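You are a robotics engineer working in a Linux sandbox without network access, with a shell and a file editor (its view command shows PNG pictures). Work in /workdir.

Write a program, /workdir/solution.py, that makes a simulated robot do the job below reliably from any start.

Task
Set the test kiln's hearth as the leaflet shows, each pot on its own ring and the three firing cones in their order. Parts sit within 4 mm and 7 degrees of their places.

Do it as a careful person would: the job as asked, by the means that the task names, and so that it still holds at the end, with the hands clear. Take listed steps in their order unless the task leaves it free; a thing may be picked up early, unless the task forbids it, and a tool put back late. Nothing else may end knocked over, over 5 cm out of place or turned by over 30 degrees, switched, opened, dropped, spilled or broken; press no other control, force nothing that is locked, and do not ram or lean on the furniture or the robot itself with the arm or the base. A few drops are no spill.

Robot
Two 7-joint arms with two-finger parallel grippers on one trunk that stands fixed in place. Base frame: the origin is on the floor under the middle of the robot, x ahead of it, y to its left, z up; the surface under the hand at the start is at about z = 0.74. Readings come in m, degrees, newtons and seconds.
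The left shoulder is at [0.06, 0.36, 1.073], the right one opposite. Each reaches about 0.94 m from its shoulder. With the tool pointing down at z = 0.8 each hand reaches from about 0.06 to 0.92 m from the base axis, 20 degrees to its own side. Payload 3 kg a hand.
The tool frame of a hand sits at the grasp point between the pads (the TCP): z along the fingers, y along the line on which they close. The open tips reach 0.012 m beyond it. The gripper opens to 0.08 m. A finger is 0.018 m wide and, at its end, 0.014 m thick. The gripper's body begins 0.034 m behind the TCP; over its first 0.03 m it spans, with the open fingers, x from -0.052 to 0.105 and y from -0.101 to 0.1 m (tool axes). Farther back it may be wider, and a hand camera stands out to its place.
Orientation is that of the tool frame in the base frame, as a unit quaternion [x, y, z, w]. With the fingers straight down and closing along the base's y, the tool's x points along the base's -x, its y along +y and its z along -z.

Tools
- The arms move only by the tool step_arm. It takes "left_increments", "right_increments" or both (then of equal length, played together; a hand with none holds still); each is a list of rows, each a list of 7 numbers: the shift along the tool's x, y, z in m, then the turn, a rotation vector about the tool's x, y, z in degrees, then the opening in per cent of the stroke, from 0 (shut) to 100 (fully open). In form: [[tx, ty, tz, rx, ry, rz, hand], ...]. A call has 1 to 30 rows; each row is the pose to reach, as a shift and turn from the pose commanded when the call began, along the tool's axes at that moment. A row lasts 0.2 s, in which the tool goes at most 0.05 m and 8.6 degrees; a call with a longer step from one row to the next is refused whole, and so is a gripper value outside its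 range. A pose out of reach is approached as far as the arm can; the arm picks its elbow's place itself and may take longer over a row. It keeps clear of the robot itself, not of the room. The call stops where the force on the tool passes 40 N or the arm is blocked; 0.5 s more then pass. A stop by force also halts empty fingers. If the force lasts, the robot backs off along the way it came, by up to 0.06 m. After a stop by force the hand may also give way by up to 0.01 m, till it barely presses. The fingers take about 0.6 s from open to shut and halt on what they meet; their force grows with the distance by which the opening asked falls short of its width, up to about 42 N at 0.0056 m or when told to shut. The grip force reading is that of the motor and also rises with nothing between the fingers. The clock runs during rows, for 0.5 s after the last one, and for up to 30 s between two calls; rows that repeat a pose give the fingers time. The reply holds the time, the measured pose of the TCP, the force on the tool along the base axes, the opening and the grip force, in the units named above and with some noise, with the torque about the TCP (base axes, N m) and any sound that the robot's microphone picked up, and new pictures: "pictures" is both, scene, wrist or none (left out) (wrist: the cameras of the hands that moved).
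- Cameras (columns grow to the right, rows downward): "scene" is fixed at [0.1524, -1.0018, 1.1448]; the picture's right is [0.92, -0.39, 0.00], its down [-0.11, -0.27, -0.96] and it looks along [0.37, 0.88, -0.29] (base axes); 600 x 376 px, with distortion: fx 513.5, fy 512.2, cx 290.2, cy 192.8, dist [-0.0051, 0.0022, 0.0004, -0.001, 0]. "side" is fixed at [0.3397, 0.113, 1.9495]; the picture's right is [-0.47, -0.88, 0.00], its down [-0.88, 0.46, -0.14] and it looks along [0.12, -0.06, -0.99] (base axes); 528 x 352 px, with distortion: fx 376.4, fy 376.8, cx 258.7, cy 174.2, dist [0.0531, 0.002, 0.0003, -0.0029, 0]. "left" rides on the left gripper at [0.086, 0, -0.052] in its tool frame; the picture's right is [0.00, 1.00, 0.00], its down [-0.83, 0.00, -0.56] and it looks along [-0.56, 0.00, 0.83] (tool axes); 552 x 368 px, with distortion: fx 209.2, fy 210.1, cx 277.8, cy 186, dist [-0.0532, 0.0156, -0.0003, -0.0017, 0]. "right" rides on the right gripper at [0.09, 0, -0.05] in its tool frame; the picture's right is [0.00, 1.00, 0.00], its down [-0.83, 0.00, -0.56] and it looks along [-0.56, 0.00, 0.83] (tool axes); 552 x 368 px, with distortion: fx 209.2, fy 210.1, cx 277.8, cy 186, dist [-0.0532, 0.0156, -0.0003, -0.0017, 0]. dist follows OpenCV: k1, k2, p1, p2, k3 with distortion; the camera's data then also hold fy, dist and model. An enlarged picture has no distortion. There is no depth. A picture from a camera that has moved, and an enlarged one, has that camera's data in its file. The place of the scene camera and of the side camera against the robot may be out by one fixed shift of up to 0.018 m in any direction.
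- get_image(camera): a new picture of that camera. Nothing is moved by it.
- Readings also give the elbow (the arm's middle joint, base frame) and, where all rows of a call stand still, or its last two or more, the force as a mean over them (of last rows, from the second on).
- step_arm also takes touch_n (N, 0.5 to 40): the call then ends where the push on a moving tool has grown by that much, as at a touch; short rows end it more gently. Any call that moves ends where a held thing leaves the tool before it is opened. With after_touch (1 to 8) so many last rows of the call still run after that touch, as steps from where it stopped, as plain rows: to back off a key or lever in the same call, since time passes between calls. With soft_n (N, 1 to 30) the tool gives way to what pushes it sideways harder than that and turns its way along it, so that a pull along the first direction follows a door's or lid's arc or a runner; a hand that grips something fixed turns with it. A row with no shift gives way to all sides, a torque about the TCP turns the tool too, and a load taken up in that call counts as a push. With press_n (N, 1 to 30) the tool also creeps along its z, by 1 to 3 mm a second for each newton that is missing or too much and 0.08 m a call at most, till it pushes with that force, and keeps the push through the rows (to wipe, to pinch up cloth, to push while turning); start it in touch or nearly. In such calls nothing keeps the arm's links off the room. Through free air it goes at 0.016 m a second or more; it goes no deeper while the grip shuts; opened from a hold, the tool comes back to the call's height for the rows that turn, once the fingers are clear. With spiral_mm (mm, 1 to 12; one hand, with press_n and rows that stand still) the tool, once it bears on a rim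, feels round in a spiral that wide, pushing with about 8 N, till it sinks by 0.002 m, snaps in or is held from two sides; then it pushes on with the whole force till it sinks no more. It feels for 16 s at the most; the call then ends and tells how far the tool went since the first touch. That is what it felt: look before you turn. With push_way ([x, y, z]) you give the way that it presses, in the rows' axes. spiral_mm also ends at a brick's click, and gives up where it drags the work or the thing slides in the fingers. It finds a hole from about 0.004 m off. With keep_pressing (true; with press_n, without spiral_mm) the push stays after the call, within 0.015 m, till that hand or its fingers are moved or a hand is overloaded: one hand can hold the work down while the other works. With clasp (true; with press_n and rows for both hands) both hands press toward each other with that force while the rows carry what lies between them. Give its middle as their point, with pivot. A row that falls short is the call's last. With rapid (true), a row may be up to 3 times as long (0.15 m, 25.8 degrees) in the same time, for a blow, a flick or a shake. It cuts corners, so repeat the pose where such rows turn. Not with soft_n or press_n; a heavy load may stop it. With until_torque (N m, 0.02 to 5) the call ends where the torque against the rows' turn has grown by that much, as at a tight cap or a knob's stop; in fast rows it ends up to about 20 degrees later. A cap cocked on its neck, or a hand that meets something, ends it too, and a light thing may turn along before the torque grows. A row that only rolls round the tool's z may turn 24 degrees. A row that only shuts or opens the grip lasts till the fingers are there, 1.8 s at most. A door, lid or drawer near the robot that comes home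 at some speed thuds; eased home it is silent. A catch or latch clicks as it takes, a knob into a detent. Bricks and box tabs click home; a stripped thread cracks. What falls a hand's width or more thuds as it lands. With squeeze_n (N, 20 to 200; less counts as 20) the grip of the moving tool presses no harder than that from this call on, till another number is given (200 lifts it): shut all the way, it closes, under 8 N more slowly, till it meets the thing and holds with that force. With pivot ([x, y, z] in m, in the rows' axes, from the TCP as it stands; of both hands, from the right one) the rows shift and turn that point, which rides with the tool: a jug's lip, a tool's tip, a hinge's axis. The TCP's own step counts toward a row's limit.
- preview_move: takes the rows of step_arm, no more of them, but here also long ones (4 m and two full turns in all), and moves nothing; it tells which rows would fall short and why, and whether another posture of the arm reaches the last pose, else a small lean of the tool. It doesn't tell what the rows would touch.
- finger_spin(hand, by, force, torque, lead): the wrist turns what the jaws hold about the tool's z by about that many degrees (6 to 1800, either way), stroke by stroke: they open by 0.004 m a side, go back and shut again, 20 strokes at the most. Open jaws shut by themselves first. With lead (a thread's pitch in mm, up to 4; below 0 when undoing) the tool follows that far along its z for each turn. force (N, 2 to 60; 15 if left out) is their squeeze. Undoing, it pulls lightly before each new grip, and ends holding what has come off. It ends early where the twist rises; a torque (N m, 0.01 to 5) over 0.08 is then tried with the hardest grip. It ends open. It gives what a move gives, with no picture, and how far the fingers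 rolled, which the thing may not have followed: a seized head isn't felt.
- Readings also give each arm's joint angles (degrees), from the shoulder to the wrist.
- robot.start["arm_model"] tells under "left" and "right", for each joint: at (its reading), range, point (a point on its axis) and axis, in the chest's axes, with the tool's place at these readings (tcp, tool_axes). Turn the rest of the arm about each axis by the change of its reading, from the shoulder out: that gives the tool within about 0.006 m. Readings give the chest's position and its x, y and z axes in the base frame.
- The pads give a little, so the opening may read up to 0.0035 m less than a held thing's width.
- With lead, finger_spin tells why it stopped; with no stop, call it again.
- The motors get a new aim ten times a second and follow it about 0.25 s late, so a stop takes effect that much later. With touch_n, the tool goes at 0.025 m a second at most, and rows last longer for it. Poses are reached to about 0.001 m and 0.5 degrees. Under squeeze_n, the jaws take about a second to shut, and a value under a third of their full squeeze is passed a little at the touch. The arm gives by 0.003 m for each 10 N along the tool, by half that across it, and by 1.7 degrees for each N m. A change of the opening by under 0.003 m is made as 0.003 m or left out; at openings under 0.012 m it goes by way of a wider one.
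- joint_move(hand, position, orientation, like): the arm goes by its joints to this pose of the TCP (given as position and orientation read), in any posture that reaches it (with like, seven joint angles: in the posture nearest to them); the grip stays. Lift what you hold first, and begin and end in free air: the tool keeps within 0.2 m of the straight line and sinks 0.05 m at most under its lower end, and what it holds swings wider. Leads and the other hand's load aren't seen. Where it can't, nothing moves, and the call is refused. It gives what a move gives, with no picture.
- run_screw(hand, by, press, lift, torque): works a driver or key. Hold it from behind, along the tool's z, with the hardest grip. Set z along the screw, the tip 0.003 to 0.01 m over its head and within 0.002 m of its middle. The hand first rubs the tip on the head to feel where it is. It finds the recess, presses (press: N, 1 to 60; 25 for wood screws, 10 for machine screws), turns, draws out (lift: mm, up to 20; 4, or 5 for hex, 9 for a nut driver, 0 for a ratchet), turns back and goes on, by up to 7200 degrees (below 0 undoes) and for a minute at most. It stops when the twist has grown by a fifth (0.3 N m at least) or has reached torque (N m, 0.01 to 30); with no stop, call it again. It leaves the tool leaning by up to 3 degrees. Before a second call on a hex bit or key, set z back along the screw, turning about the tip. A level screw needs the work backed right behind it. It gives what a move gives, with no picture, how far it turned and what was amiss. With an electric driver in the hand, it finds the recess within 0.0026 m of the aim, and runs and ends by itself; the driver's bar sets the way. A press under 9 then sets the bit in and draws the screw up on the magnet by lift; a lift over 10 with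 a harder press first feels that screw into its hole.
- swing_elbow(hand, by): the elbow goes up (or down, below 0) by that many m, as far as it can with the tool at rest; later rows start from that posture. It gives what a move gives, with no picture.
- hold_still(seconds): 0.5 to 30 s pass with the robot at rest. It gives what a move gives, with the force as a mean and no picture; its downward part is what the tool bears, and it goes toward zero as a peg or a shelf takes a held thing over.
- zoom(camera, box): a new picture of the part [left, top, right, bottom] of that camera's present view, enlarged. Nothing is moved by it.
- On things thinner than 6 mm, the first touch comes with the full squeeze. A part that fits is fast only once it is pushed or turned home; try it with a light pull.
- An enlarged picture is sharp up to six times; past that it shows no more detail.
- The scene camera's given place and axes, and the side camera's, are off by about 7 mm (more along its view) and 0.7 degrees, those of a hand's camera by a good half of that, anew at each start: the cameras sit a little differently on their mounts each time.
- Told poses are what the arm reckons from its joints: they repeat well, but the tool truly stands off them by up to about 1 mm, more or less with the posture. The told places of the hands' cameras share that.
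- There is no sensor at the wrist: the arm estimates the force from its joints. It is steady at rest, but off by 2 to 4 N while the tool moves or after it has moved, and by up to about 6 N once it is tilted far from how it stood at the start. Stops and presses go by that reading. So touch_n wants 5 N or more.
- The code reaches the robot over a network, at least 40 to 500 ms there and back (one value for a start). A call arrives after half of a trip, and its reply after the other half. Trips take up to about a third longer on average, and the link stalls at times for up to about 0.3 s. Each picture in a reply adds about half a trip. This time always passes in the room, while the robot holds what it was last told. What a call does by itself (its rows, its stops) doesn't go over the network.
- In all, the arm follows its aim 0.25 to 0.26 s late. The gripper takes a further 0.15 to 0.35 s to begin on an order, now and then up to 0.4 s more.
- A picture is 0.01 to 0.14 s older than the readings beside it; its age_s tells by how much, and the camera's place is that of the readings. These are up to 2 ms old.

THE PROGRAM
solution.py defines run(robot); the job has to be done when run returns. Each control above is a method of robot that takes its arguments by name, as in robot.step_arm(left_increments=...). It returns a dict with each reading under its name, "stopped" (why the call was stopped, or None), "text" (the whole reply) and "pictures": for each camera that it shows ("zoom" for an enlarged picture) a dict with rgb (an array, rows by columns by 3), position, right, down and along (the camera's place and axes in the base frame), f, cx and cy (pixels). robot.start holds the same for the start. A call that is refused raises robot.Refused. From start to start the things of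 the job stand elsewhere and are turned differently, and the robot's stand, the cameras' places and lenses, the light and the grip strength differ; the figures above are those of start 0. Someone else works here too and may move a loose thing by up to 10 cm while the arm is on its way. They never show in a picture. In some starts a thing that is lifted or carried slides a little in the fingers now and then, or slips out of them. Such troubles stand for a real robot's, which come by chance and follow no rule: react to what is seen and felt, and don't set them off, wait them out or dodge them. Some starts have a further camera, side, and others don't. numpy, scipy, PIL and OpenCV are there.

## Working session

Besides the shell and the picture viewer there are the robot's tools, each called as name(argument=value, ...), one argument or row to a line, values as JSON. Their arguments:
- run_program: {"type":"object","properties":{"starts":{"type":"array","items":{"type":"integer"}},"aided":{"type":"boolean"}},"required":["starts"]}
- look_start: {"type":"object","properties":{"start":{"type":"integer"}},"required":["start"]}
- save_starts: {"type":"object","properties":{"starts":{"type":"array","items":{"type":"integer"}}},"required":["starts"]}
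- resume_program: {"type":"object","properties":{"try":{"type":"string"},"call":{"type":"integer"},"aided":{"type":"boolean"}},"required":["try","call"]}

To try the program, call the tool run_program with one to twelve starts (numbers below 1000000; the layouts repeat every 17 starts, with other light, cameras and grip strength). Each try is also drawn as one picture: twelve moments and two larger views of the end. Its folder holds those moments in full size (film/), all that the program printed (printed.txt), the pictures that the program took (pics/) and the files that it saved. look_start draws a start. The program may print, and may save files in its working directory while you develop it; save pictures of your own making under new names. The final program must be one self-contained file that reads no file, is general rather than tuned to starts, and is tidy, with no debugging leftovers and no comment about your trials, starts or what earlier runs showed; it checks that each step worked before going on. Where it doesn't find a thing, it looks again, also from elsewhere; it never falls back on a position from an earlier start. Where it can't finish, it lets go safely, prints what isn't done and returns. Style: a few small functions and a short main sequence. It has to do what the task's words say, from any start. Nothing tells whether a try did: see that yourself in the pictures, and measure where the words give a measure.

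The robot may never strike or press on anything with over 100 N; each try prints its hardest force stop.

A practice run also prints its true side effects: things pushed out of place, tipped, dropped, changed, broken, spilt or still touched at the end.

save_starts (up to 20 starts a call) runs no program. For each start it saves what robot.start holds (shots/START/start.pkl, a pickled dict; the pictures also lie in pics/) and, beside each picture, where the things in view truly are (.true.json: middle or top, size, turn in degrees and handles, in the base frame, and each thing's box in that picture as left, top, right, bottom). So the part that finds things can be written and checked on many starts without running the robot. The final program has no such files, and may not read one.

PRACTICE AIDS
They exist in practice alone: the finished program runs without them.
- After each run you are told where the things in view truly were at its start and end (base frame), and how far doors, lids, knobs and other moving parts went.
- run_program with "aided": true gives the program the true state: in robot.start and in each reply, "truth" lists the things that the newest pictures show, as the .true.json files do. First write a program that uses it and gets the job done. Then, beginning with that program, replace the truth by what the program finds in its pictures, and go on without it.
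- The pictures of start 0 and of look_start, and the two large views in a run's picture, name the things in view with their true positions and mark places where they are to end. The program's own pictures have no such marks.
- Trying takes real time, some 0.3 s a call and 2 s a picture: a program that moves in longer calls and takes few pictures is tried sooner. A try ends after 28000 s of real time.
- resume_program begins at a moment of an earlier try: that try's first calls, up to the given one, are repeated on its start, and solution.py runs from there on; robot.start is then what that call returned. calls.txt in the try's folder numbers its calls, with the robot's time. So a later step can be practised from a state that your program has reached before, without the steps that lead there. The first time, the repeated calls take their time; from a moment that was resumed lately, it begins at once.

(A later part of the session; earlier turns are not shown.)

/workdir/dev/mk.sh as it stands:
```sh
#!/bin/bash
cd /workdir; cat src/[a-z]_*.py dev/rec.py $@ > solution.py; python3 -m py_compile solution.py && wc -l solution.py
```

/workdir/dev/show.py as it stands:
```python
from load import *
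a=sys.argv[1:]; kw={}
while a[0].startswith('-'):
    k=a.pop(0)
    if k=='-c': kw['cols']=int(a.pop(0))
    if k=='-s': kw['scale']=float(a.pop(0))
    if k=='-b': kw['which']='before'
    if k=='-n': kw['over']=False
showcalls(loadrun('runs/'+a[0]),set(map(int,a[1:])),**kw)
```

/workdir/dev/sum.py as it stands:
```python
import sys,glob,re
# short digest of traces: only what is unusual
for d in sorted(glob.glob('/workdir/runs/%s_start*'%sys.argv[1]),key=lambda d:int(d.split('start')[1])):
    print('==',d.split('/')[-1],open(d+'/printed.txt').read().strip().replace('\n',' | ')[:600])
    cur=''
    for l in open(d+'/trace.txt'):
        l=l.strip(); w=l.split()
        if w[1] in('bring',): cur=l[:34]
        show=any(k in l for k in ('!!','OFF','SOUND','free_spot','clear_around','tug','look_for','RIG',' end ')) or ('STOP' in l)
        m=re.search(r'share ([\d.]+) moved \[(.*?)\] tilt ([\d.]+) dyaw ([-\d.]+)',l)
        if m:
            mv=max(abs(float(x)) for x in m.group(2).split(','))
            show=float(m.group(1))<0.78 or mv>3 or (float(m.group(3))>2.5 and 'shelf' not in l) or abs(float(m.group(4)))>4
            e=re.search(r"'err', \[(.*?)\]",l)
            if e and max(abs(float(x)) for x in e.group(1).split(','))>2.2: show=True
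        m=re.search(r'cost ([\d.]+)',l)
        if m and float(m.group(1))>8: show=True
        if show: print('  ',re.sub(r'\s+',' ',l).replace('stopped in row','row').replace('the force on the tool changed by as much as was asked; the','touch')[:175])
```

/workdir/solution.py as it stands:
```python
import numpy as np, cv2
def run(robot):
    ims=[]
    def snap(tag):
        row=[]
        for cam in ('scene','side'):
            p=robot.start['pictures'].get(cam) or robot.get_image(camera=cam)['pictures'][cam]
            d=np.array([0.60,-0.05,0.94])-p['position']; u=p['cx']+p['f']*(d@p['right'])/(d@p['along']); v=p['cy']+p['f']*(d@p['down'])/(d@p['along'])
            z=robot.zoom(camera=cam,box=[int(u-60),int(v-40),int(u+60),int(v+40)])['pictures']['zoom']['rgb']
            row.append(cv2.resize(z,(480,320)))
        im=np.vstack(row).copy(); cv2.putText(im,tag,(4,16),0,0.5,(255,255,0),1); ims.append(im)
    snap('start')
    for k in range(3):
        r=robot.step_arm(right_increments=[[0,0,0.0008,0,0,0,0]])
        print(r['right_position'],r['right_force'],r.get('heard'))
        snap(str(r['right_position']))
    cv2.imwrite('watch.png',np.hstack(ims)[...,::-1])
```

View /workdir/runs/049_start804/watch.png

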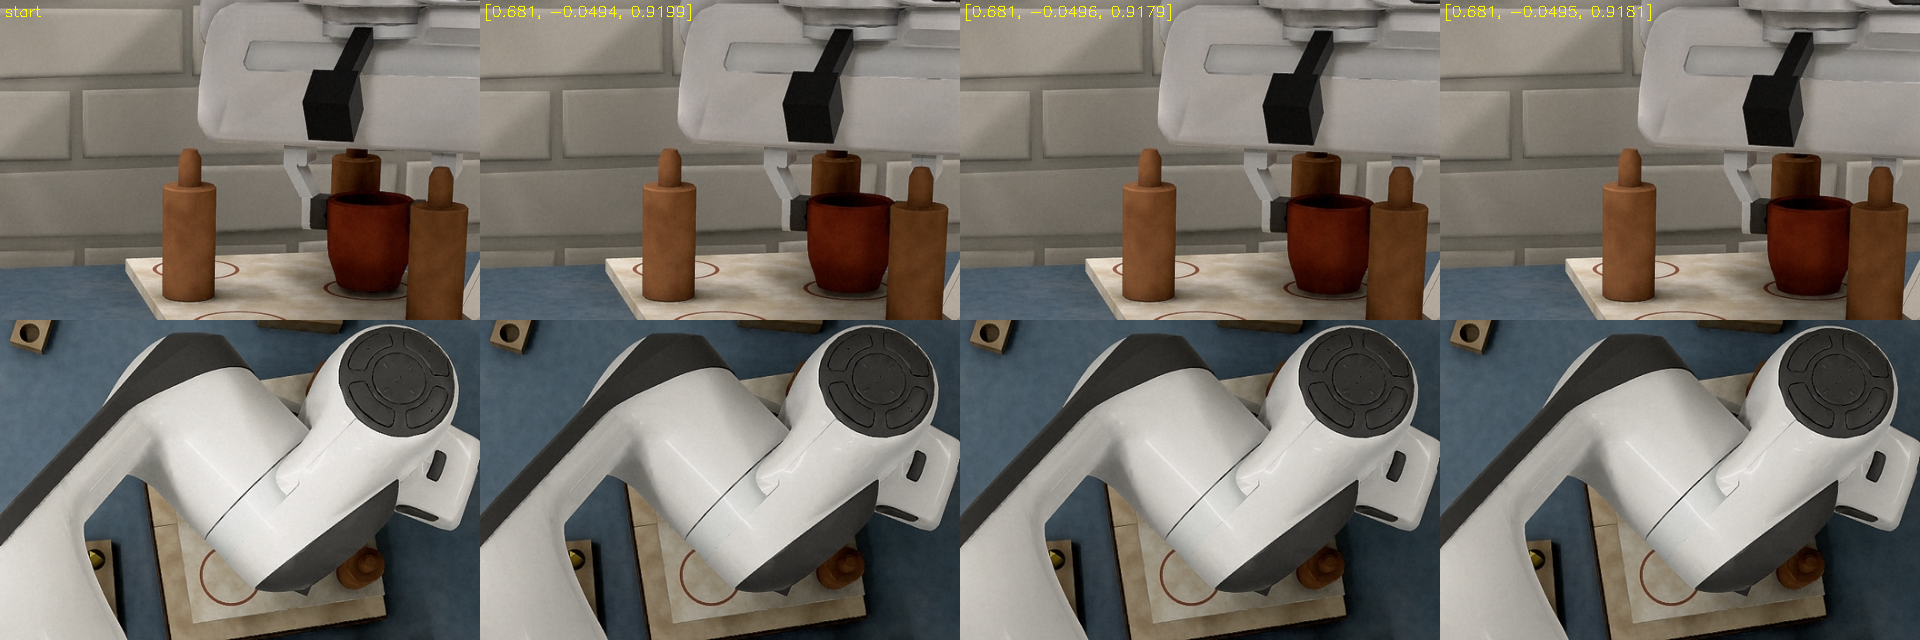

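```bash
cd /workdir; sh dev/mk.sh; for f in runs/0[2-4]*/trace.txt; do grep -q "thud" $f && { n=$(grep -m1 thud $f | cut -d' ' -f1); echo "$f: $(grep -c thud $f) thud(s), first $n; $(awk -v n=$n '$1>=n-3 && $1<=n+4' $f | grep -c 'left the tool\|slipped') slip; $(awk -v n=$n '$1<=n && $2=="bring"' $f | tail -1 | cut -c1-40); $(awk -v n=$n '$1<n' $f | tail -1 | cut -c1-70)"; }; done; ls -d runs/0[2-4]* | wc -l
```

```text
1705 solution.py
runs/023_start10/trace.txt: 1 thud(s), first 184; 0 slip; 171 bring tall prop [0.426 0.344 0.74 ] ; 183 look_for tall prop
runs/024_start203/trace.txt: 1 thud(s), first 257; 1 slip; 246 bring red cup [ 0.485 -0.265  0.74 ]; 256   shut 0.0478 26.6 [0.8, 0.6, 0.1]
runs/024_start205/trace.txt: 1 thud(s), first 85; 0 slip; 64 bring jar [ 0.62  -0.437  0.74 ] -> [; 82 look_for jar
runs/033_start200/trace.txt: 1 thud(s), first 249; 1 slip; 235 bring short prop [0.518 0.191 0.74 ]; 246   shut 0.03 34.6 [0.0, -0.6, 1.0]
runs/035_start301/trace.txt: 1 thud(s), first 207; 0 slip; 191 bring three-ring shelf [0.796 0.22  ; 203   !! Blocked the left arm was stopped in row 2 (left hand): the fo
runs/036_start312/trace.txt: 2 thud(s), first 322; 1 slip; 308 bring short prop [ 0.546 -0.025  0.7; 320   shut 0.0297 34.4 [-1.0, 0.0, 3.8]
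runs/037_start310/trace.txt: 1 thud(s), first 641; 0 slip; ; 631   shut 0.0468 21.7 [-2.9, -0.4, -0.2]
runs/042_start406/trace.txt: 1 thud(s), first 97; 1 slip; 11 bring white cup [ 0.393 -0.387  0.786; 95   shut 0.0485 40.8 [1.2, 0.9, -0.4]
runs/043_start500/trace.txt: 1 thud(s), first 61; 0 slip; ; 56   shut 0.0774 24.1 [-0.9, 0.1, -0.7]
runs/043_start501/trace.txt: 1 thud(s), first 59; 0 slip; ; 55   shut 0.0314 39.2 [1.2, 0.2, -1.4]
runs/043_start502/trace.txt: 9 thud(s), first 59; 0 slip; ; 55   shut 0.0772 37.9 [1.7, 0.1, 0.7]
runs/043_start503/trace.txt: 4 thud(s), first 60; 0 slip; ; 56   shut 0.0317 21.0 [-0.2, 0.5, 0.6]
runs/044_start502/trace.txt: 4 thud(s), first 60; 0 slip; ; 56   shut 0.0083 22.9 [-1.1, 1.2, 0.4]
runs/044_start504/trace.txt: 2 thud(s), first 470; 0 slip; 322 bring cone holder [ 0.552 -0.556  0.; 466   shut 0.0129 42.9 [-0.2, 0.9, 1.1]
runs/044_start505/trace.txt: 2 thud(s), first 61; 0 slip; ; 57   shut 0.0082 20.4 [-0.1, -1.2, -0.7]
runs/044_start506/trace.txt: 2 thud(s), first 280; 0 slip; 244 bring cone holder [ 0.476 -0.621  0.; 276   shut 0.013 40.8 [-0.5, 1.4, 0.3]
runs/047_start804/trace.txt: 1 thud(s), first 299; 0 slip; 283 bring red cup [ 0.544 -0.215  0.74 ]; 298   settle 1 [0.1, 0.0, -0.1]
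153
```

```bash
cd /workdir; python3 dev/sum.py 047 | grep -v "STOP row.*touch" | grep -v "held share \(0.9\|1.00\)" | cut -c1-170 | sed -n '/047_start804/,$p' | head -130
```

```text
== 047_start804 
   48 free_spots jar
   48 -> free_spots [ 0.604 -0.47 0.74 ] tilt 0
   204 OFF left [-0.3, -1.0, -0.9] 1.6 at [0.741 0.255 0.862] stretch 0.668 [-25.6, 61.9, 29.9, 72.8, 36.6, 79.8, -35.2]
   299 SOUND {'heard': 'thud'}
   348 fit short prop share 0.20 moved [5.6, 5.1, 0.0] tilt 0.0 dyaw 0.0 z 0.8760
   354 fit short prop share 0.26 moved [5.6, -4.9, 0.0] tilt 0.0 dyaw 0.0 z 0.8760
   354 look_for short prop
   364 -> look_for short prop middle [ 0.503 -0.017 0.755] tilt 90
   367 free_spots short prop
   367 -> free_spots [0.528 0.252 0.755] tilt 88
   368 take right cost 17.5 tips 6 pick [-31. -25. 129.] place -180.0
   373 fit short prop share 0.92 moved [0.3, -0.1, 0.0] tilt 90.0 dyaw 0.0 z 0.7550
   385 look_for short prop
   397 -> look_for short prop middle [0.521 0.288 0.755] tilt 90
   399 free_spots short prop
   399 -> free_spots [0.539 0.27 0.74 ] tilt 0
   404 fit short prop share 1.00 moved [0.2, -0.2, 0.0] tilt 90.0 dyaw -0.1 z 0.7550
   415 look_for short prop
   427 -> look_for short prop middle [0.538 0.269 0.779] tilt 0
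   555 fit rack share 0.91 moved [-0.3, -5.7, 0.0] tilt 0.0 dyaw -1.0 z 0.7400
   623 end elbow y 0.4581 hearth [ 0.63436368 -0.05075136 0.74001079] cpu 150 real 1201
== 047_start805 the cone holder is not where it was
   47 tug cone holder [0.655 0.07 0.749]
   52 fit cone holder share 0.67 moved [1.4, -4.4, 0.0] tilt 0.0 dyaw -0.8 z 0.7400
   53 fit cone holder share 0.61 moved [2.4, 0.6, 0.0] tilt 0.0 dyaw -1.0 z 0.7400
   53 !! Lost the cone holder is not where it was
   53 look_for cone holder
   64 -> look_for cone holder middle [0.625 0.073 0.749] tilt 0
   67 tug cone holder [0.625 0.073 0.749]
   75 OFF right [-0.9, -1.5, -5.4] 0.2 at [0.623 0.054 0.801] stretch 0.591 [19.1, 46.4, 17.5, 97.1, -2.6, 31.0, -67.5]
   75 look_for cone holder
   86 -> look_for cone holder middle [0.621 0.055 0.749] tilt 0
   86 -> tug True
   89 free_spots cone holder
   89 -> free_spots [ 0.625 -0.417 0.74 ] tilt 0
   90 take right cost 10.0 tips 9 pick [-12. 2. 78.] place -90.0
   107 free_spots lid
   107 -> free_spots [ 0.765 -0.578 0.74 ] tilt 0
   351 take right cost 8.2 tips 28 pick [ 31. 18. -60.] place 180.0
   385 fit white cup held share 0.85 moved [0.2, -0.2, 3.8] tilt 0.9 dyaw 0.1 z 0.8909
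   587 end elbow y 0.4661 hearth [0.7843861 0.00079108 0.74000907] cpu 98 real 1075
== 047_start806 
   47 free_spots short prop
   47 -> free_spots [0.653 0.313 0.74 ] tilt 0
   64 free_spots short prop
   64 -> free_spots [0.713 0.473 0.74 ] tilt 0
   83 free_spots lid
   83 -> free_spots [ 0.84 -0.467 0.74 ] tilt 0
   339 fit red cup held share 0.79 moved [-0.6, -0.1, 3.9] tilt 1.0 dyaw -0.1 z 0.8911
   360 fit white cup held share 0.79 moved [0.1, 1.3, 3.5] tilt 1.8 dyaw -0.1 z 0.8906
   466 fit jar share 1.00 moved [-4.7, 1.1, 0.0] tilt 0.0 dyaw 0.0 z 0.9440
   480 fit jar held share 0.85 moved [1.0, 0.8, 3.6] tilt 0.4 dyaw -0.0 z 0.9588
   501 fit lid held share 0.83 moved [0.0, 1.2, 4.7] tilt 3.3 dyaw -0.2 z 0.9978
   585 end elbow y 0.5121 hearth [0.73566476 0.05116982 0.74001602] cpu 72 real 1096
== 047_start807 
   175 take_shelf left cost 9.5 hold [-1.3, 88.8, 4.0] [ 0.44 -0.9 -0. ]
   279 fit red cup held share 0.80 moved [-0.2, 0.0, 3.3] tilt 0.6 dyaw -0.0 z 0.8910
   372 take left cost 8.9 tips 9 pick [-16. -4. -76.] place -90.0
   404 fit jar held share 0.74 moved [-0.8, -0.8, 0.5] tilt 0.3 dyaw 0.0 z 0.9590
   404 fit jar held share 0.74 moved [-0.8, -0.8, 3.5] tilt 0.3 dyaw 0.0 z 0.9590
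   507 end elbow y 0.497 hearth [7.34027009e-01 1.78455620e-04 7.40007101e-01] cpu 66 real 1008
== 047_start808 
   48 free_spots lid
   48 -> free_spots [ 0.843 -0.2 0.74 ] tilt 0
   301 fit red cup held share 0.82 moved [-0.5, 0.7, 3.6] tilt 0.6 dyaw -0.0 z 0.8904
   423 fit jar held share 0.88 moved [-0.7, -0.5, 4.4] tilt 0.3 dyaw 0.1 z 0.9588
   428 fit jar share 1.00 moved [-5.9, 2.5, 0.0] tilt 0.0 dyaw 0.0 z 0.9440
   442 fit jar held share 0.80 moved [0.8, 0.4, 3.1] tilt 0.5 dyaw 0.0 z 0.9582
   463 fit lid held share 0.85 moved [3.5, -0.1, -10.6] tilt 6.0 dyaw -0.1 z 0.9849
   463 fit lid held share 0.82 moved [3.9, 0.1, -8.3] tilt 3.7 dyaw 0.1 z 0.9842
   544 end elbow y 0.487 hearth [6.34874492e-01 7.25452141e-04 7.40006385e-01] cpu 68 real 934
== 047_start809 the white cup has been moved
   48 free_spots cone holder
   48 -> free_spots [0.492 0.25 0.74 ] tilt 0
   233 !! Lost the white cup has been moved
   233 look_for white cup
   243 -> look_for white cup middle [ 0.456 -0.371 0.763] tilt 0
   440 fit jar held share 0.84 moved [-0.8, -0.1, 3.4] tilt 0.8 dyaw -0.0 z 0.9595
   445 fit jar share 1.00 moved [6.7, 0.6, 0.0] tilt 0.0 dyaw 0.0 z 0.9440
   459 fit jar held share 0.87 moved [0.6, 1.0, 3.3] tilt 0.4 dyaw 0.0 z 0.9582
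   564 end elbow y 0.4921 hearth [0.58534549 0.05045976 0.740011 ] cpu 70 real 994
== 047_start7018 the green bottle slipped from the fingers | the short prop slipped from the fingers
   48 free_spots lid
   48 -> free_spots [ 0.813 -0.55 0.74 ] tilt 0
   155 STOP row 5 (right hand): the held thing left the tool; the commanded pose is now the [0.6157, -0.3955, 0.8974] [-0.7, -0.2, 0.4] 0.0
   155 look_for green bottle
   166 -> look_for green bottle middle [ 0.586 -0.345 0.759] tilt 90
   168 free_spots green bottle
   168 -> free_spots [ 0.503 -0.351 0.742] tilt 8
   169 take right cost 9.5 tips 59 pick [ 8. 1. -81.] place -180.0
   173 fit green bottle share 1.00 moved [0.4, -0.2, 0.0] tilt 90.0 dyaw 0.2 z 0.7587
   184 look_for green bottle
   197 -> look_for green bottle middle [ 0.504 -0.351 0.778] tilt 0
   292 STOP row 6 (right hand): the held thing left the tool; the commanded pose is now the [0.4832, 0.0057, 0.8819] [1.5, -0.2, 0.5] 0.0
   292 look_for short prop
   303 -> look_for short prop middle [ 0.537 -0.01 0.755] tilt 90
   306 free_spots short prop
   306 -> free_spots [0.539 0.425 0.755] tilt 88
   311 fit short prop share 0.91 moved [-0.1, -0.0, 0.0] tilt 90.0 dyaw 0.2 z 0.7550
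   322 look_for short prop
   332 -> look_for short prop middle [0.569 0.449 0.755] tilt 90
   334 free_spots short prop
   334 -> free_spots [0.549 0.45 0.74 ] tilt 0
   339 fit short prop share 1.00 moved [-0.4, -0.5, 0.0] tilt 90.0 dyaw -0.0 z 0.7550
   349 look_for short prop
   360 -> look_for short prop middle [0.549 0.449 0.779] tilt 0
   433 fit red cup held share 0.87 moved [1.1, -0.5, 3.5] tilt 0.9 dyaw -0.0 z 0.8912
   656 end elbow y 0.539 hearth [ 0.68519278 -0.05019662 0.74001013] cpu 164 real 1155
== 047_start7023 the short prop slipped from the fingers
   47 free_spots short prop
   47 -> free_spots [0.555 0.393 0.74 ] tilt 0
   65 free_spots lid
   65 -> free_spots [ 0.603 -0.588 0.74 ] tilt 0
   68 take right cost 9.0 tips 14 pick [ -7. -4. -60.] place -60.0
   297 STOP row 5 (left hand): the held thing left the tool; the commanded pose is now the [0.5548, 0.3933, 0.8687] [-1.2, -2.9, -2.5] 0.0
   297 look_for short prop
   308 -> look_for short prop middle [0.559 0.405 0.779] tilt 0
   567 end elbow y 0.4769 hearth [ 0.63508411 -0.04907739 0.73999585] cpu 76 real 928
```

```bash
cd /workdir; for r in 045 046 047; do echo "batch $r retakes:"; for f in runs/${r}_*/trace.txt; do awk -v f=$f '$2=="bring"{name=$3" "$4; n=0} $2=="take"{n++; if(n==2) print f, name, $1}' $f; done; done; awk '$1>=448 && $1<=486' runs/047_start806/trace.txt | cut -c1-160;  awk '$1>=458 && $1<=466' runs/047_start806/joints.txt; awk '$1>=422 && $1<=428' runs/047_start808/joints.txt; awk '$1>=439 && $1<=445' runs/047_start809/joints.txt
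```

```text
batch 045 retakes:
runs/045_start601/trace.txt green bottle 251
runs/045_start601/trace.txt short prop 456
runs/045_start601/trace.txt jar [ 621
runs/045_start602/trace.txt lid [ 87
runs/045_start604/trace.txt jar [ 431
runs/045_start605/trace.txt tall prop 94
runs/045_start606/trace.txt lid [ 107
runs/045_start606/trace.txt jar [ 485
runs/045_start608/trace.txt red cup 307
batch 046 retakes:
runs/046_start612/trace.txt red cup 291
runs/046_start612/trace.txt jar [ 458
runs/046_start614/trace.txt pink cone 490
runs/046_start7018/trace.txt tall prop 110
runs/046_start7018/trace.txt tall prop 150
runs/046_start7018/trace.txt blue bottle 280
runs/046_start7018/trace.txt yellow cone 683
runs/046_start7020/trace.txt white cup 309
runs/046_start7021/trace.txt white cup 314
runs/046_start7021/trace.txt cone holder 451
batch 047 retakes:
runs/047_start7018/trace.txt green bottle 169
runs/047_start7018/trace.txt short prop 307
runs/047_start7023/trace.txt short prop 311
runs/047_start801/trace.txt red cup 323
runs/047_start803/trace.txt short prop 232
runs/047_start804/trace.txt short prop 400
runs/047_start806/trace.txt jar [ 468
runs/047_start808/trace.txt jar [ 430
runs/047_start809/trace.txt short prop 246
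runs/047_start809/trace.txt jar [ 447
449 take right cost 1.8 tips 14 pick [  4. -15.  15.] place 75.0
453   fit jar  share 1.00 moved [-0.7, 0.6, 0.0] tilt 0.0 dyaw 0.0 z 0.7400 
456   shut 0.0467 39.0 [0.8, -1.1, -0.3]
461   fit jar held share 0.92 moved [-0.7, 0.3, 0.1] tilt 2.5 dyaw 0.0 z 0.9583 
461   fit jar held share 0.92 moved [-0.7, 0.3, 3.1] tilt 2.5 dyaw 0.0 z 0.9583 
462   settle 1 [0.6, -0.7, -0.1]
466   fit jar  share 1.00 moved [-4.7, 1.1, 0.0] tilt 0.0 dyaw 0.0 z 0.9440 
468 take left cost 0.5 tips 14 pick [  0.  -0. -60.] place -60.0
472   fit jar  share 1.00 moved [0.2, 0.8, 0.0] tilt 0.0 dyaw 0.0 z 0.9440 
475   shut 0.0469 39.3 [-0.5, 1.0, -1.7]
480   fit jar held share 0.85 moved [1.0, 0.8, 0.6] tilt 0.4 dyaw -0.0 z 0.9588 
480   fit jar held share 0.85 moved [1.0, 0.8, 3.6] tilt 0.4 dyaw -0.0 z 0.9588 
481   settle 1 [0.3, -0.7, 0.6]
485   fit jar  share 1.00 moved [1.5, -0.1, 0.0] tilt 0.0 dyaw 0.0 z 0.9440 
485 bring lid [ 0.84  -0.468  0.74 ] -> [-22.0, 50.0, 235.0]
458 right [0.7246, -0.4487, 1.0059] [-9, 18, 0, 109, 10, 39, -30] [0.2341, -0.3859, 1.348] [0.0, -1.1, -1.9] 0.0467
459 right [0.712, 0.0999, 1.0093] [21, 45, 19, 67, -3, 57, -41] [0.3108, -0.2359, 1.241] [0.2, -1.6, -2.4] 0.0467
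460 right [0.7119, 0.0996, 0.9875] [21, 46, 19, 67, -4, 56, -40] [0.3141, -0.2331, 1.234] [1.1, 0.8, -0.1] 0.0467
462 right [0.7133, 0.0977, 0.976] [20, 46, 20, 71, -3, 51, -42] [0.316, -0.2388, 1.2368] [1.9, -1.9, -2.5] 0.0467
463 right [0.7132, 0.0982, 0.9741] [20, 46, 20, 71, -3, 51, -42] [0.316, -0.239, 1.2359] [1.4, -1.3, -1.9] 0.0467
464 right [0.7132, 0.0982, 0.974] [20, 46, 20, 71, -3, 51, -42] [0.316, -0.239, 1.2359] [1.3, -1.6, -2.3] 0.0588
465 right [0.7129, 0.0984, 1.0168] [20, 44, 20, 68, -2, 56, -41] [0.31, -0.2411, 1.247] [2.8, 0.2, -1.2] 0.0587
422 right [0.6114, 0.0499, 0.9861] [20, 24, 17, 104, 6, 41, -45] [0.2398, -0.2698, 1.33] [1.2, -1.9, -2.2] 0.0468
424 right [0.6116, 0.0502, 0.9757] [20, 25, 17, 104, 6, 40, -45] [0.2439, -0.268, 1.3272] [0.3, 0.1, -1.2] 0.0468
425 right [0.6116, 0.0501, 0.9736] [20, 25, 17, 104, 6, 39, -45] [0.2452, -0.268, 1.3259] [-0.7, 0.3, -2.5] 0.0468
426 right [0.6116, 0.0501, 0.9736] [20, 25, 17, 104, 6, 39, -45] [0.2452, -0.268, 1.3259] [-1.0, 0.2, -1.9] 0.059
427 right [0.6119, 0.05, 1.0162] [19, 22, 17, 102, 6, 44, -44] [0.2319, -0.2738, 1.3369] [0.3, -0.4, -2.8] 0.0588
439 right [0.563, 0.1009, 0.9875] [25, 29, 21, 92, -11, 61, -41] [0.248, -0.239, 1.3111] [-0.7, -1.5, -1.8] 0.0452
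441 right [0.563, 0.1004, 0.9748] [25, 30, 20, 93, -12, 59, -40] [0.25, -0.2382, 1.309] [-1.1, -0.3, 1.0] 0.0452
442 right [0.5633, 0.1005, 0.9733] [25, 30, 20, 93, -12, 59, -40] [0.251, -0.2379, 1.308] [-0.9, -0.8, 0.4] 0.0452
443 right [0.5633, 0.1005, 0.9733] [25, 30, 20, 93, -12, 59, -40] [0.251, -0.2379, 1.308] [-0.6, -1.0, 1.1] 0.059
444 right [0.5627, 0.1, 1.0157] [25, 27, 21, 91, -11, 64, -41] [0.241, -0.2429, 1.318] [-1.4, -0.3, -0.9] 0.059
```

```bash
cd /workdir; python3 dev/show.py -c 3 047_start806 461 466 480; cp /tmp/m.png /tmp/a.png; python3 dev/show.py -c 3 047_start808 423 428 463; cp /tmp/m.png /tmp/b.png;  python3 dev/show.py -c 3 047_start809 440 445 459; python3 -c "
import cv2,numpy as np
cv2.imwrite('/tmp/m.png',np.vstack([cv2.imread(f) for f in ('/tmp/a.png','/tmp/b.png','/tmp/m.png')]))"
```

```text
(no output)
```

View /tmp/m.png

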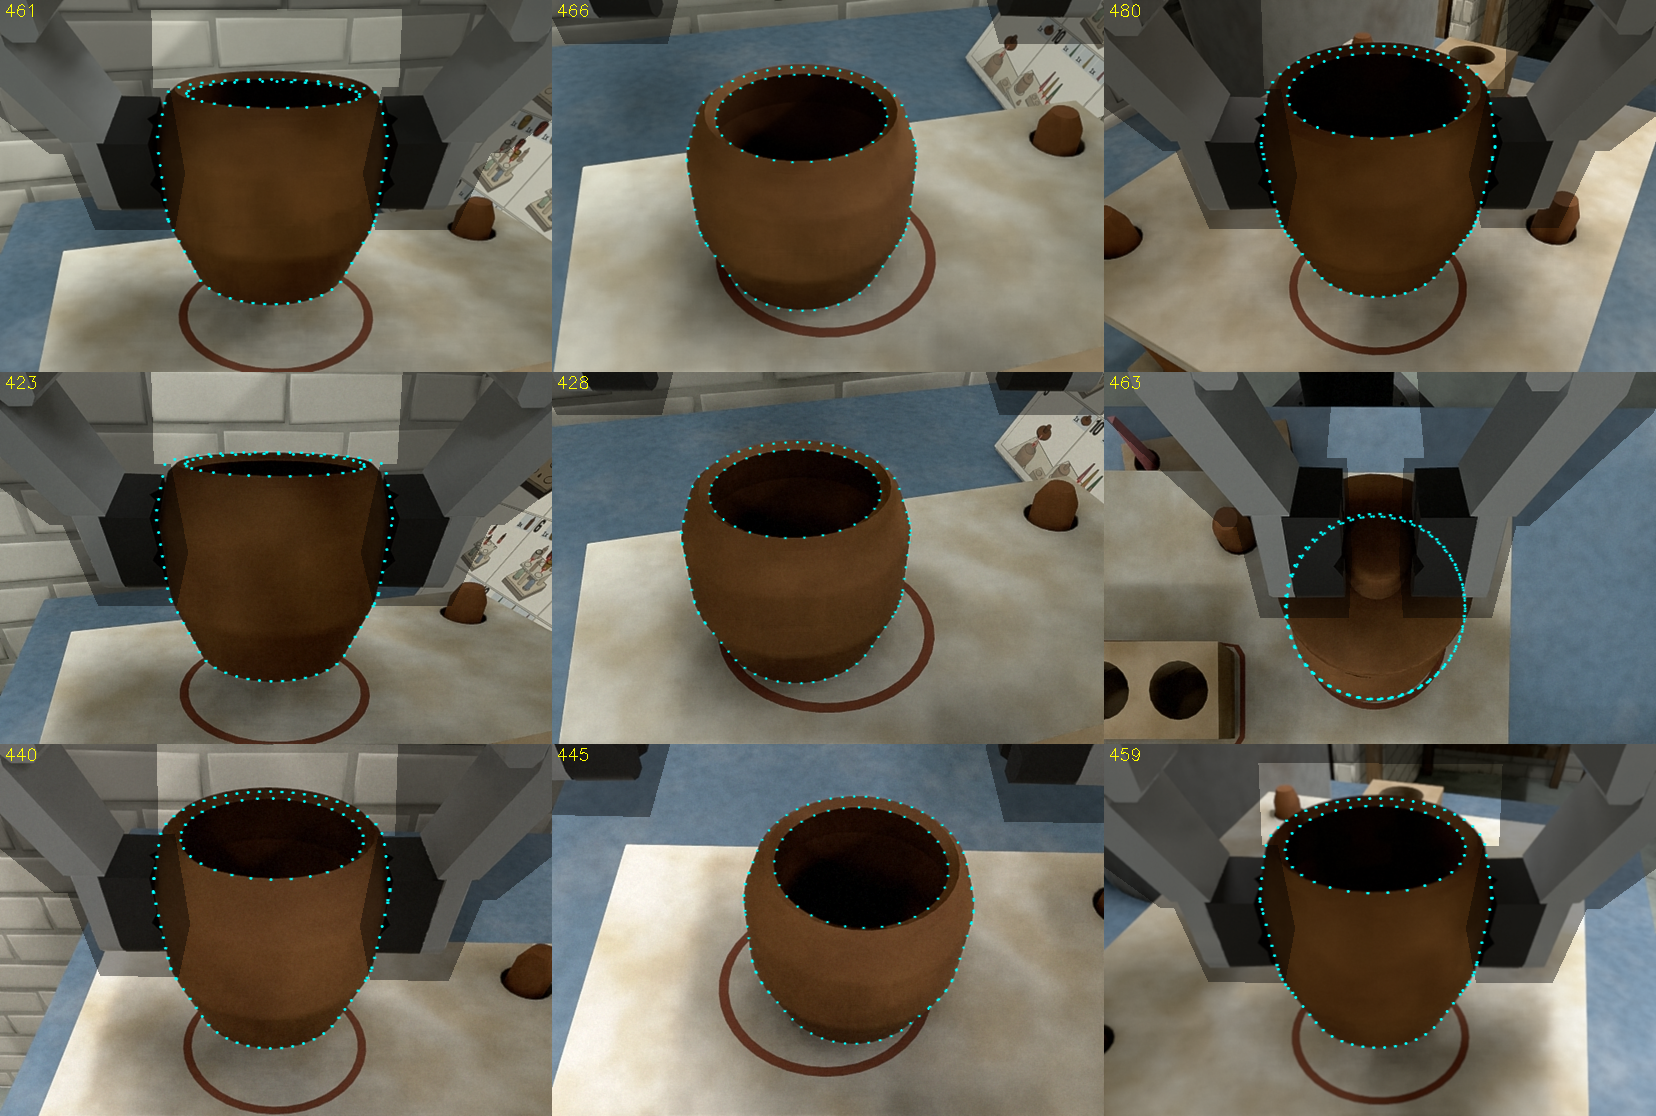

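```bash
cd /workdir; grep -h "fit lid held" runs/03[5-9]*/trace.txt runs/04[5-7]*/trace.txt | awk '{gsub(/[\[\],]/,""); print $6, $8,$9,$10,$12}' | sort -n | awk '{printf "%s | ", $0; if(NR%5==0) print ""}'; echo; for n in jar "cone holder" "red cup" "white cup" "yellow cup" "black bottle"; do echo "$n: $(grep -h "fit $n held" runs/04[5-7]*/trace.txt | sed 's/.*share //' | awk '{print $1}' | sort -n | uniq -c | awk '{printf "%s×%s ", $2,$1}')"; done
```

```text
0.68 4.1 -0.6 -4.8 5.3 | 0.70 4.1 2.0 -4.0 3.9 | 0.77 0.4 0.7 -0.8 0.3 | 0.81 -0.2 0.4 -0.8 0.2 | 0.81 -0.2 0.4 2.2 0.2 | 
0.81 0.7 -0.1 -0.8 0.2 | 0.82 3.9 0.1 -8.3 3.7 | 0.83 -0.0 1.1 -0.4 0.6 | 0.83 0.0 1.2 4.7 3.3 | 0.85 -0.7 1.1 -0.5 0.1 | 
0.85 0.3 -0.3 -0.5 0.3 | 0.85 0.3 -0.3 2.5 0.3 | 0.85 1.7 1.8 2.2 3.9 | 0.85 3.5 -0.1 -10.6 6.0 | 0.87 -0.4 0.8 -0.2 0.9 | 
0.90 0.1 1.1 0.2 1.2 | 0.92 0.3 -0.1 -0.3 0.4 | 0.98 -0.1 -1.1 -0.2 0.5 | 0.98 -0.1 0.2 -0.0 0.6 | 0.98 -0.4 0.6 -0.1 0.5 | 
0.98 -0.4 0.6 2.9 0.5 | 0.98 -0.5 1.0 -0.4 1.0 | 0.98 -0.7 1.0 -0.7 0.7 | 0.98 0.0 -0.4 -0.3 1.0 | 0.98 0.0 -0.4 2.7 1.0 | 
0.98 0.1 0.9 -1.1 0.5 | 0.98 0.3 -0.9 1.0 0.5 | 0.98 0.4 0.4 0.3 1.0 | 0.98 0.7 -0.4 0.0 0.2 | 0.98 0.7 -0.4 3.0 0.2 | 
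1.00 -0.0 -0.4 -0.6 0.3 | 1.00 -0.0 1.1 -1.0 0.4 | 1.00 -0.1 -0.2 -1.3 0.4 | 1.00 -0.1 0.8 -0.5 0.2 | 1.00 -0.1 1.0 -0.6 0.3 | 
1.00 -0.1 1.1 0.5 0.3 | 1.00 -0.1 1.1 3.5 0.3 | 1.00 -0.1 1.3 -1.7 0.6 | 1.00 -0.2 -0.7 -0.1 0.7 | 1.00 -0.2 0.6 -0.0 0.4 | 
1.00 -0.2 0.6 3.0 0.4 | 1.00 -0.2 0.8 -0.1 0.5 | 1.00 -0.3 0.5 -0.3 0.3 | 1.00 -0.3 0.7 -0.5 0.2 | 1.00 -0.3 0.9 0.2 1.0 | 
1.00 -0.3 1.1 -1.1 0.3 | 1.00 -0.3 1.3 -0.6 0.5 | 1.00 -0.4 -0.5 -0.0 1.4 | 1.00 -0.4 -1.2 -1.0 0.8 | 1.00 -0.4 -1.2 2.0 0.9 | 
1.00 -0.4 0.7 -0.3 0.7 | 1.00 -0.4 0.8 -0.3 0.3 | 1.00 -0.4 0.8 -0.5 0.5 | 1.00 -0.4 0.9 -1.1 0.2 | 1.00 -0.4 1.0 -1.1 0.7 | 
1.00 -0.5 0.8 -1.3 1.1 | 1.00 -0.6 0.8 -0.9 0.5 | 1.00 -0.6 1.0 -0.1 1.0 | 1.00 -0.6 1.1 -0.9 0.5 | 1.00 -0.7 0.3 -0.3 0.5 | 
1.00 -0.9 0.7 -0.4 0.2 | 1.00 -0.9 0.7 -1.2 0.8 | 1.00 -0.9 0.7 2.6 0.2 | 1.00 0.0 0.5 -0.7 0.6 | 1.00 0.0 0.6 3.5 0.6 | 
1.00 0.1 -0.3 -1.2 0.2 | 1.00 0.1 -0.3 1.7 0.2 | 1.00 0.1 0.6 0.6 0.5 | 1.00 0.1 0.9 -0.7 0.6 | 1.00 0.2 -0.1 -0.9 0.5 | 
1.00 0.2 1.5 -0.4 0.3 | 1.00 0.2 1.5 2.6 0.3 | 1.00 0.3 -0.1 -0.6 0.3 | 1.00 0.3 -0.2 -0.5 0.3 | 1.00 0.3 -0.3 0.1 0.4 | 
1.00 0.3 -0.4 -0.4 0.6 | 1.00 0.3 -0.5 -0.5 0.3 | 1.00 0.3 -0.7 -1.3 0.6 | 1.00 0.3 0.1 -0.2 0.5 | 1.00 0.3 0.3 -0.8 0.4 | 
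1.00 0.3 0.6 0.0 0.9 | 1.00 0.3 0.6 3.0 0.9 | 1.00 0.3 0.7 -0.1 1.0 | 1.00 0.4 0.8 -0.8 0.6 | 1.00 0.5 -0.2 -0.3 0.6 | 
1.00 0.5 0.7 -0.8 0.9 | 1.00 0.6 -0.2 -0.7 0.5 | 1.00 0.6 -0.2 2.3 0.5 | 1.00 0.6 0.1 0.0 0.2 | 1.00 0.8 -0.1 -1.2 0.3 | 
1.00 0.8 0.7 -0.2 0.5 | 1.00 1.0 -0.6 -0.3 0.2 | 1.00 1.1 -0.2 0.0 0.8 | 1.00 1.1 -0.2 3.0 0.8 | 1.00 1.1 1.0 -0.7 1.1 | 
1.00 1.1 1.0 2.3 1.1 | 1.00 1.4 -0.0 1.3 2.8 | 
jar: 0.73×1 0.74×2 0.79×3 0.80×1 0.82×1 0.83×3 0.84×5 0.85×3 0.86×3 0.87×3 0.88×4 0.89×2 0.90×1 0.91×2 0.92×6 0.94×1 0.95×1 0.96×3 0.97×5 0.98×3 0.99×6 1.00×6 
cone holder: 0.95×1 0.96×2 0.97×1 0.98×9 0.99×11 1.00×30 
red cup: 0.78×1 0.79×2 0.80×1 0.81×1 0.82×1 0.84×3 0.85×1 0.87×2 0.88×1 0.89×3 0.90×1 0.91×1 0.92×1 0.93×1 0.94×1 0.95×3 0.97×1 0.98×4 0.99×7 1.00×10 
white cup: 0.78×1 0.79×1 0.83×1 0.85×2 0.86×1 0.87×2 0.89×1 0.91×2 0.92×2 0.94×2 0.95×9 0.96×13 0.97×8 0.99×1 1.00×1 
yellow cup: 0.92×1 0.93×1 0.95×6 0.96×6 0.97×8 0.98×7 0.99×13 1.00×4 
black bottle: 0.89×1 0.94×1 0.96×3 0.97×9 0.99×7 1.00×27 
```

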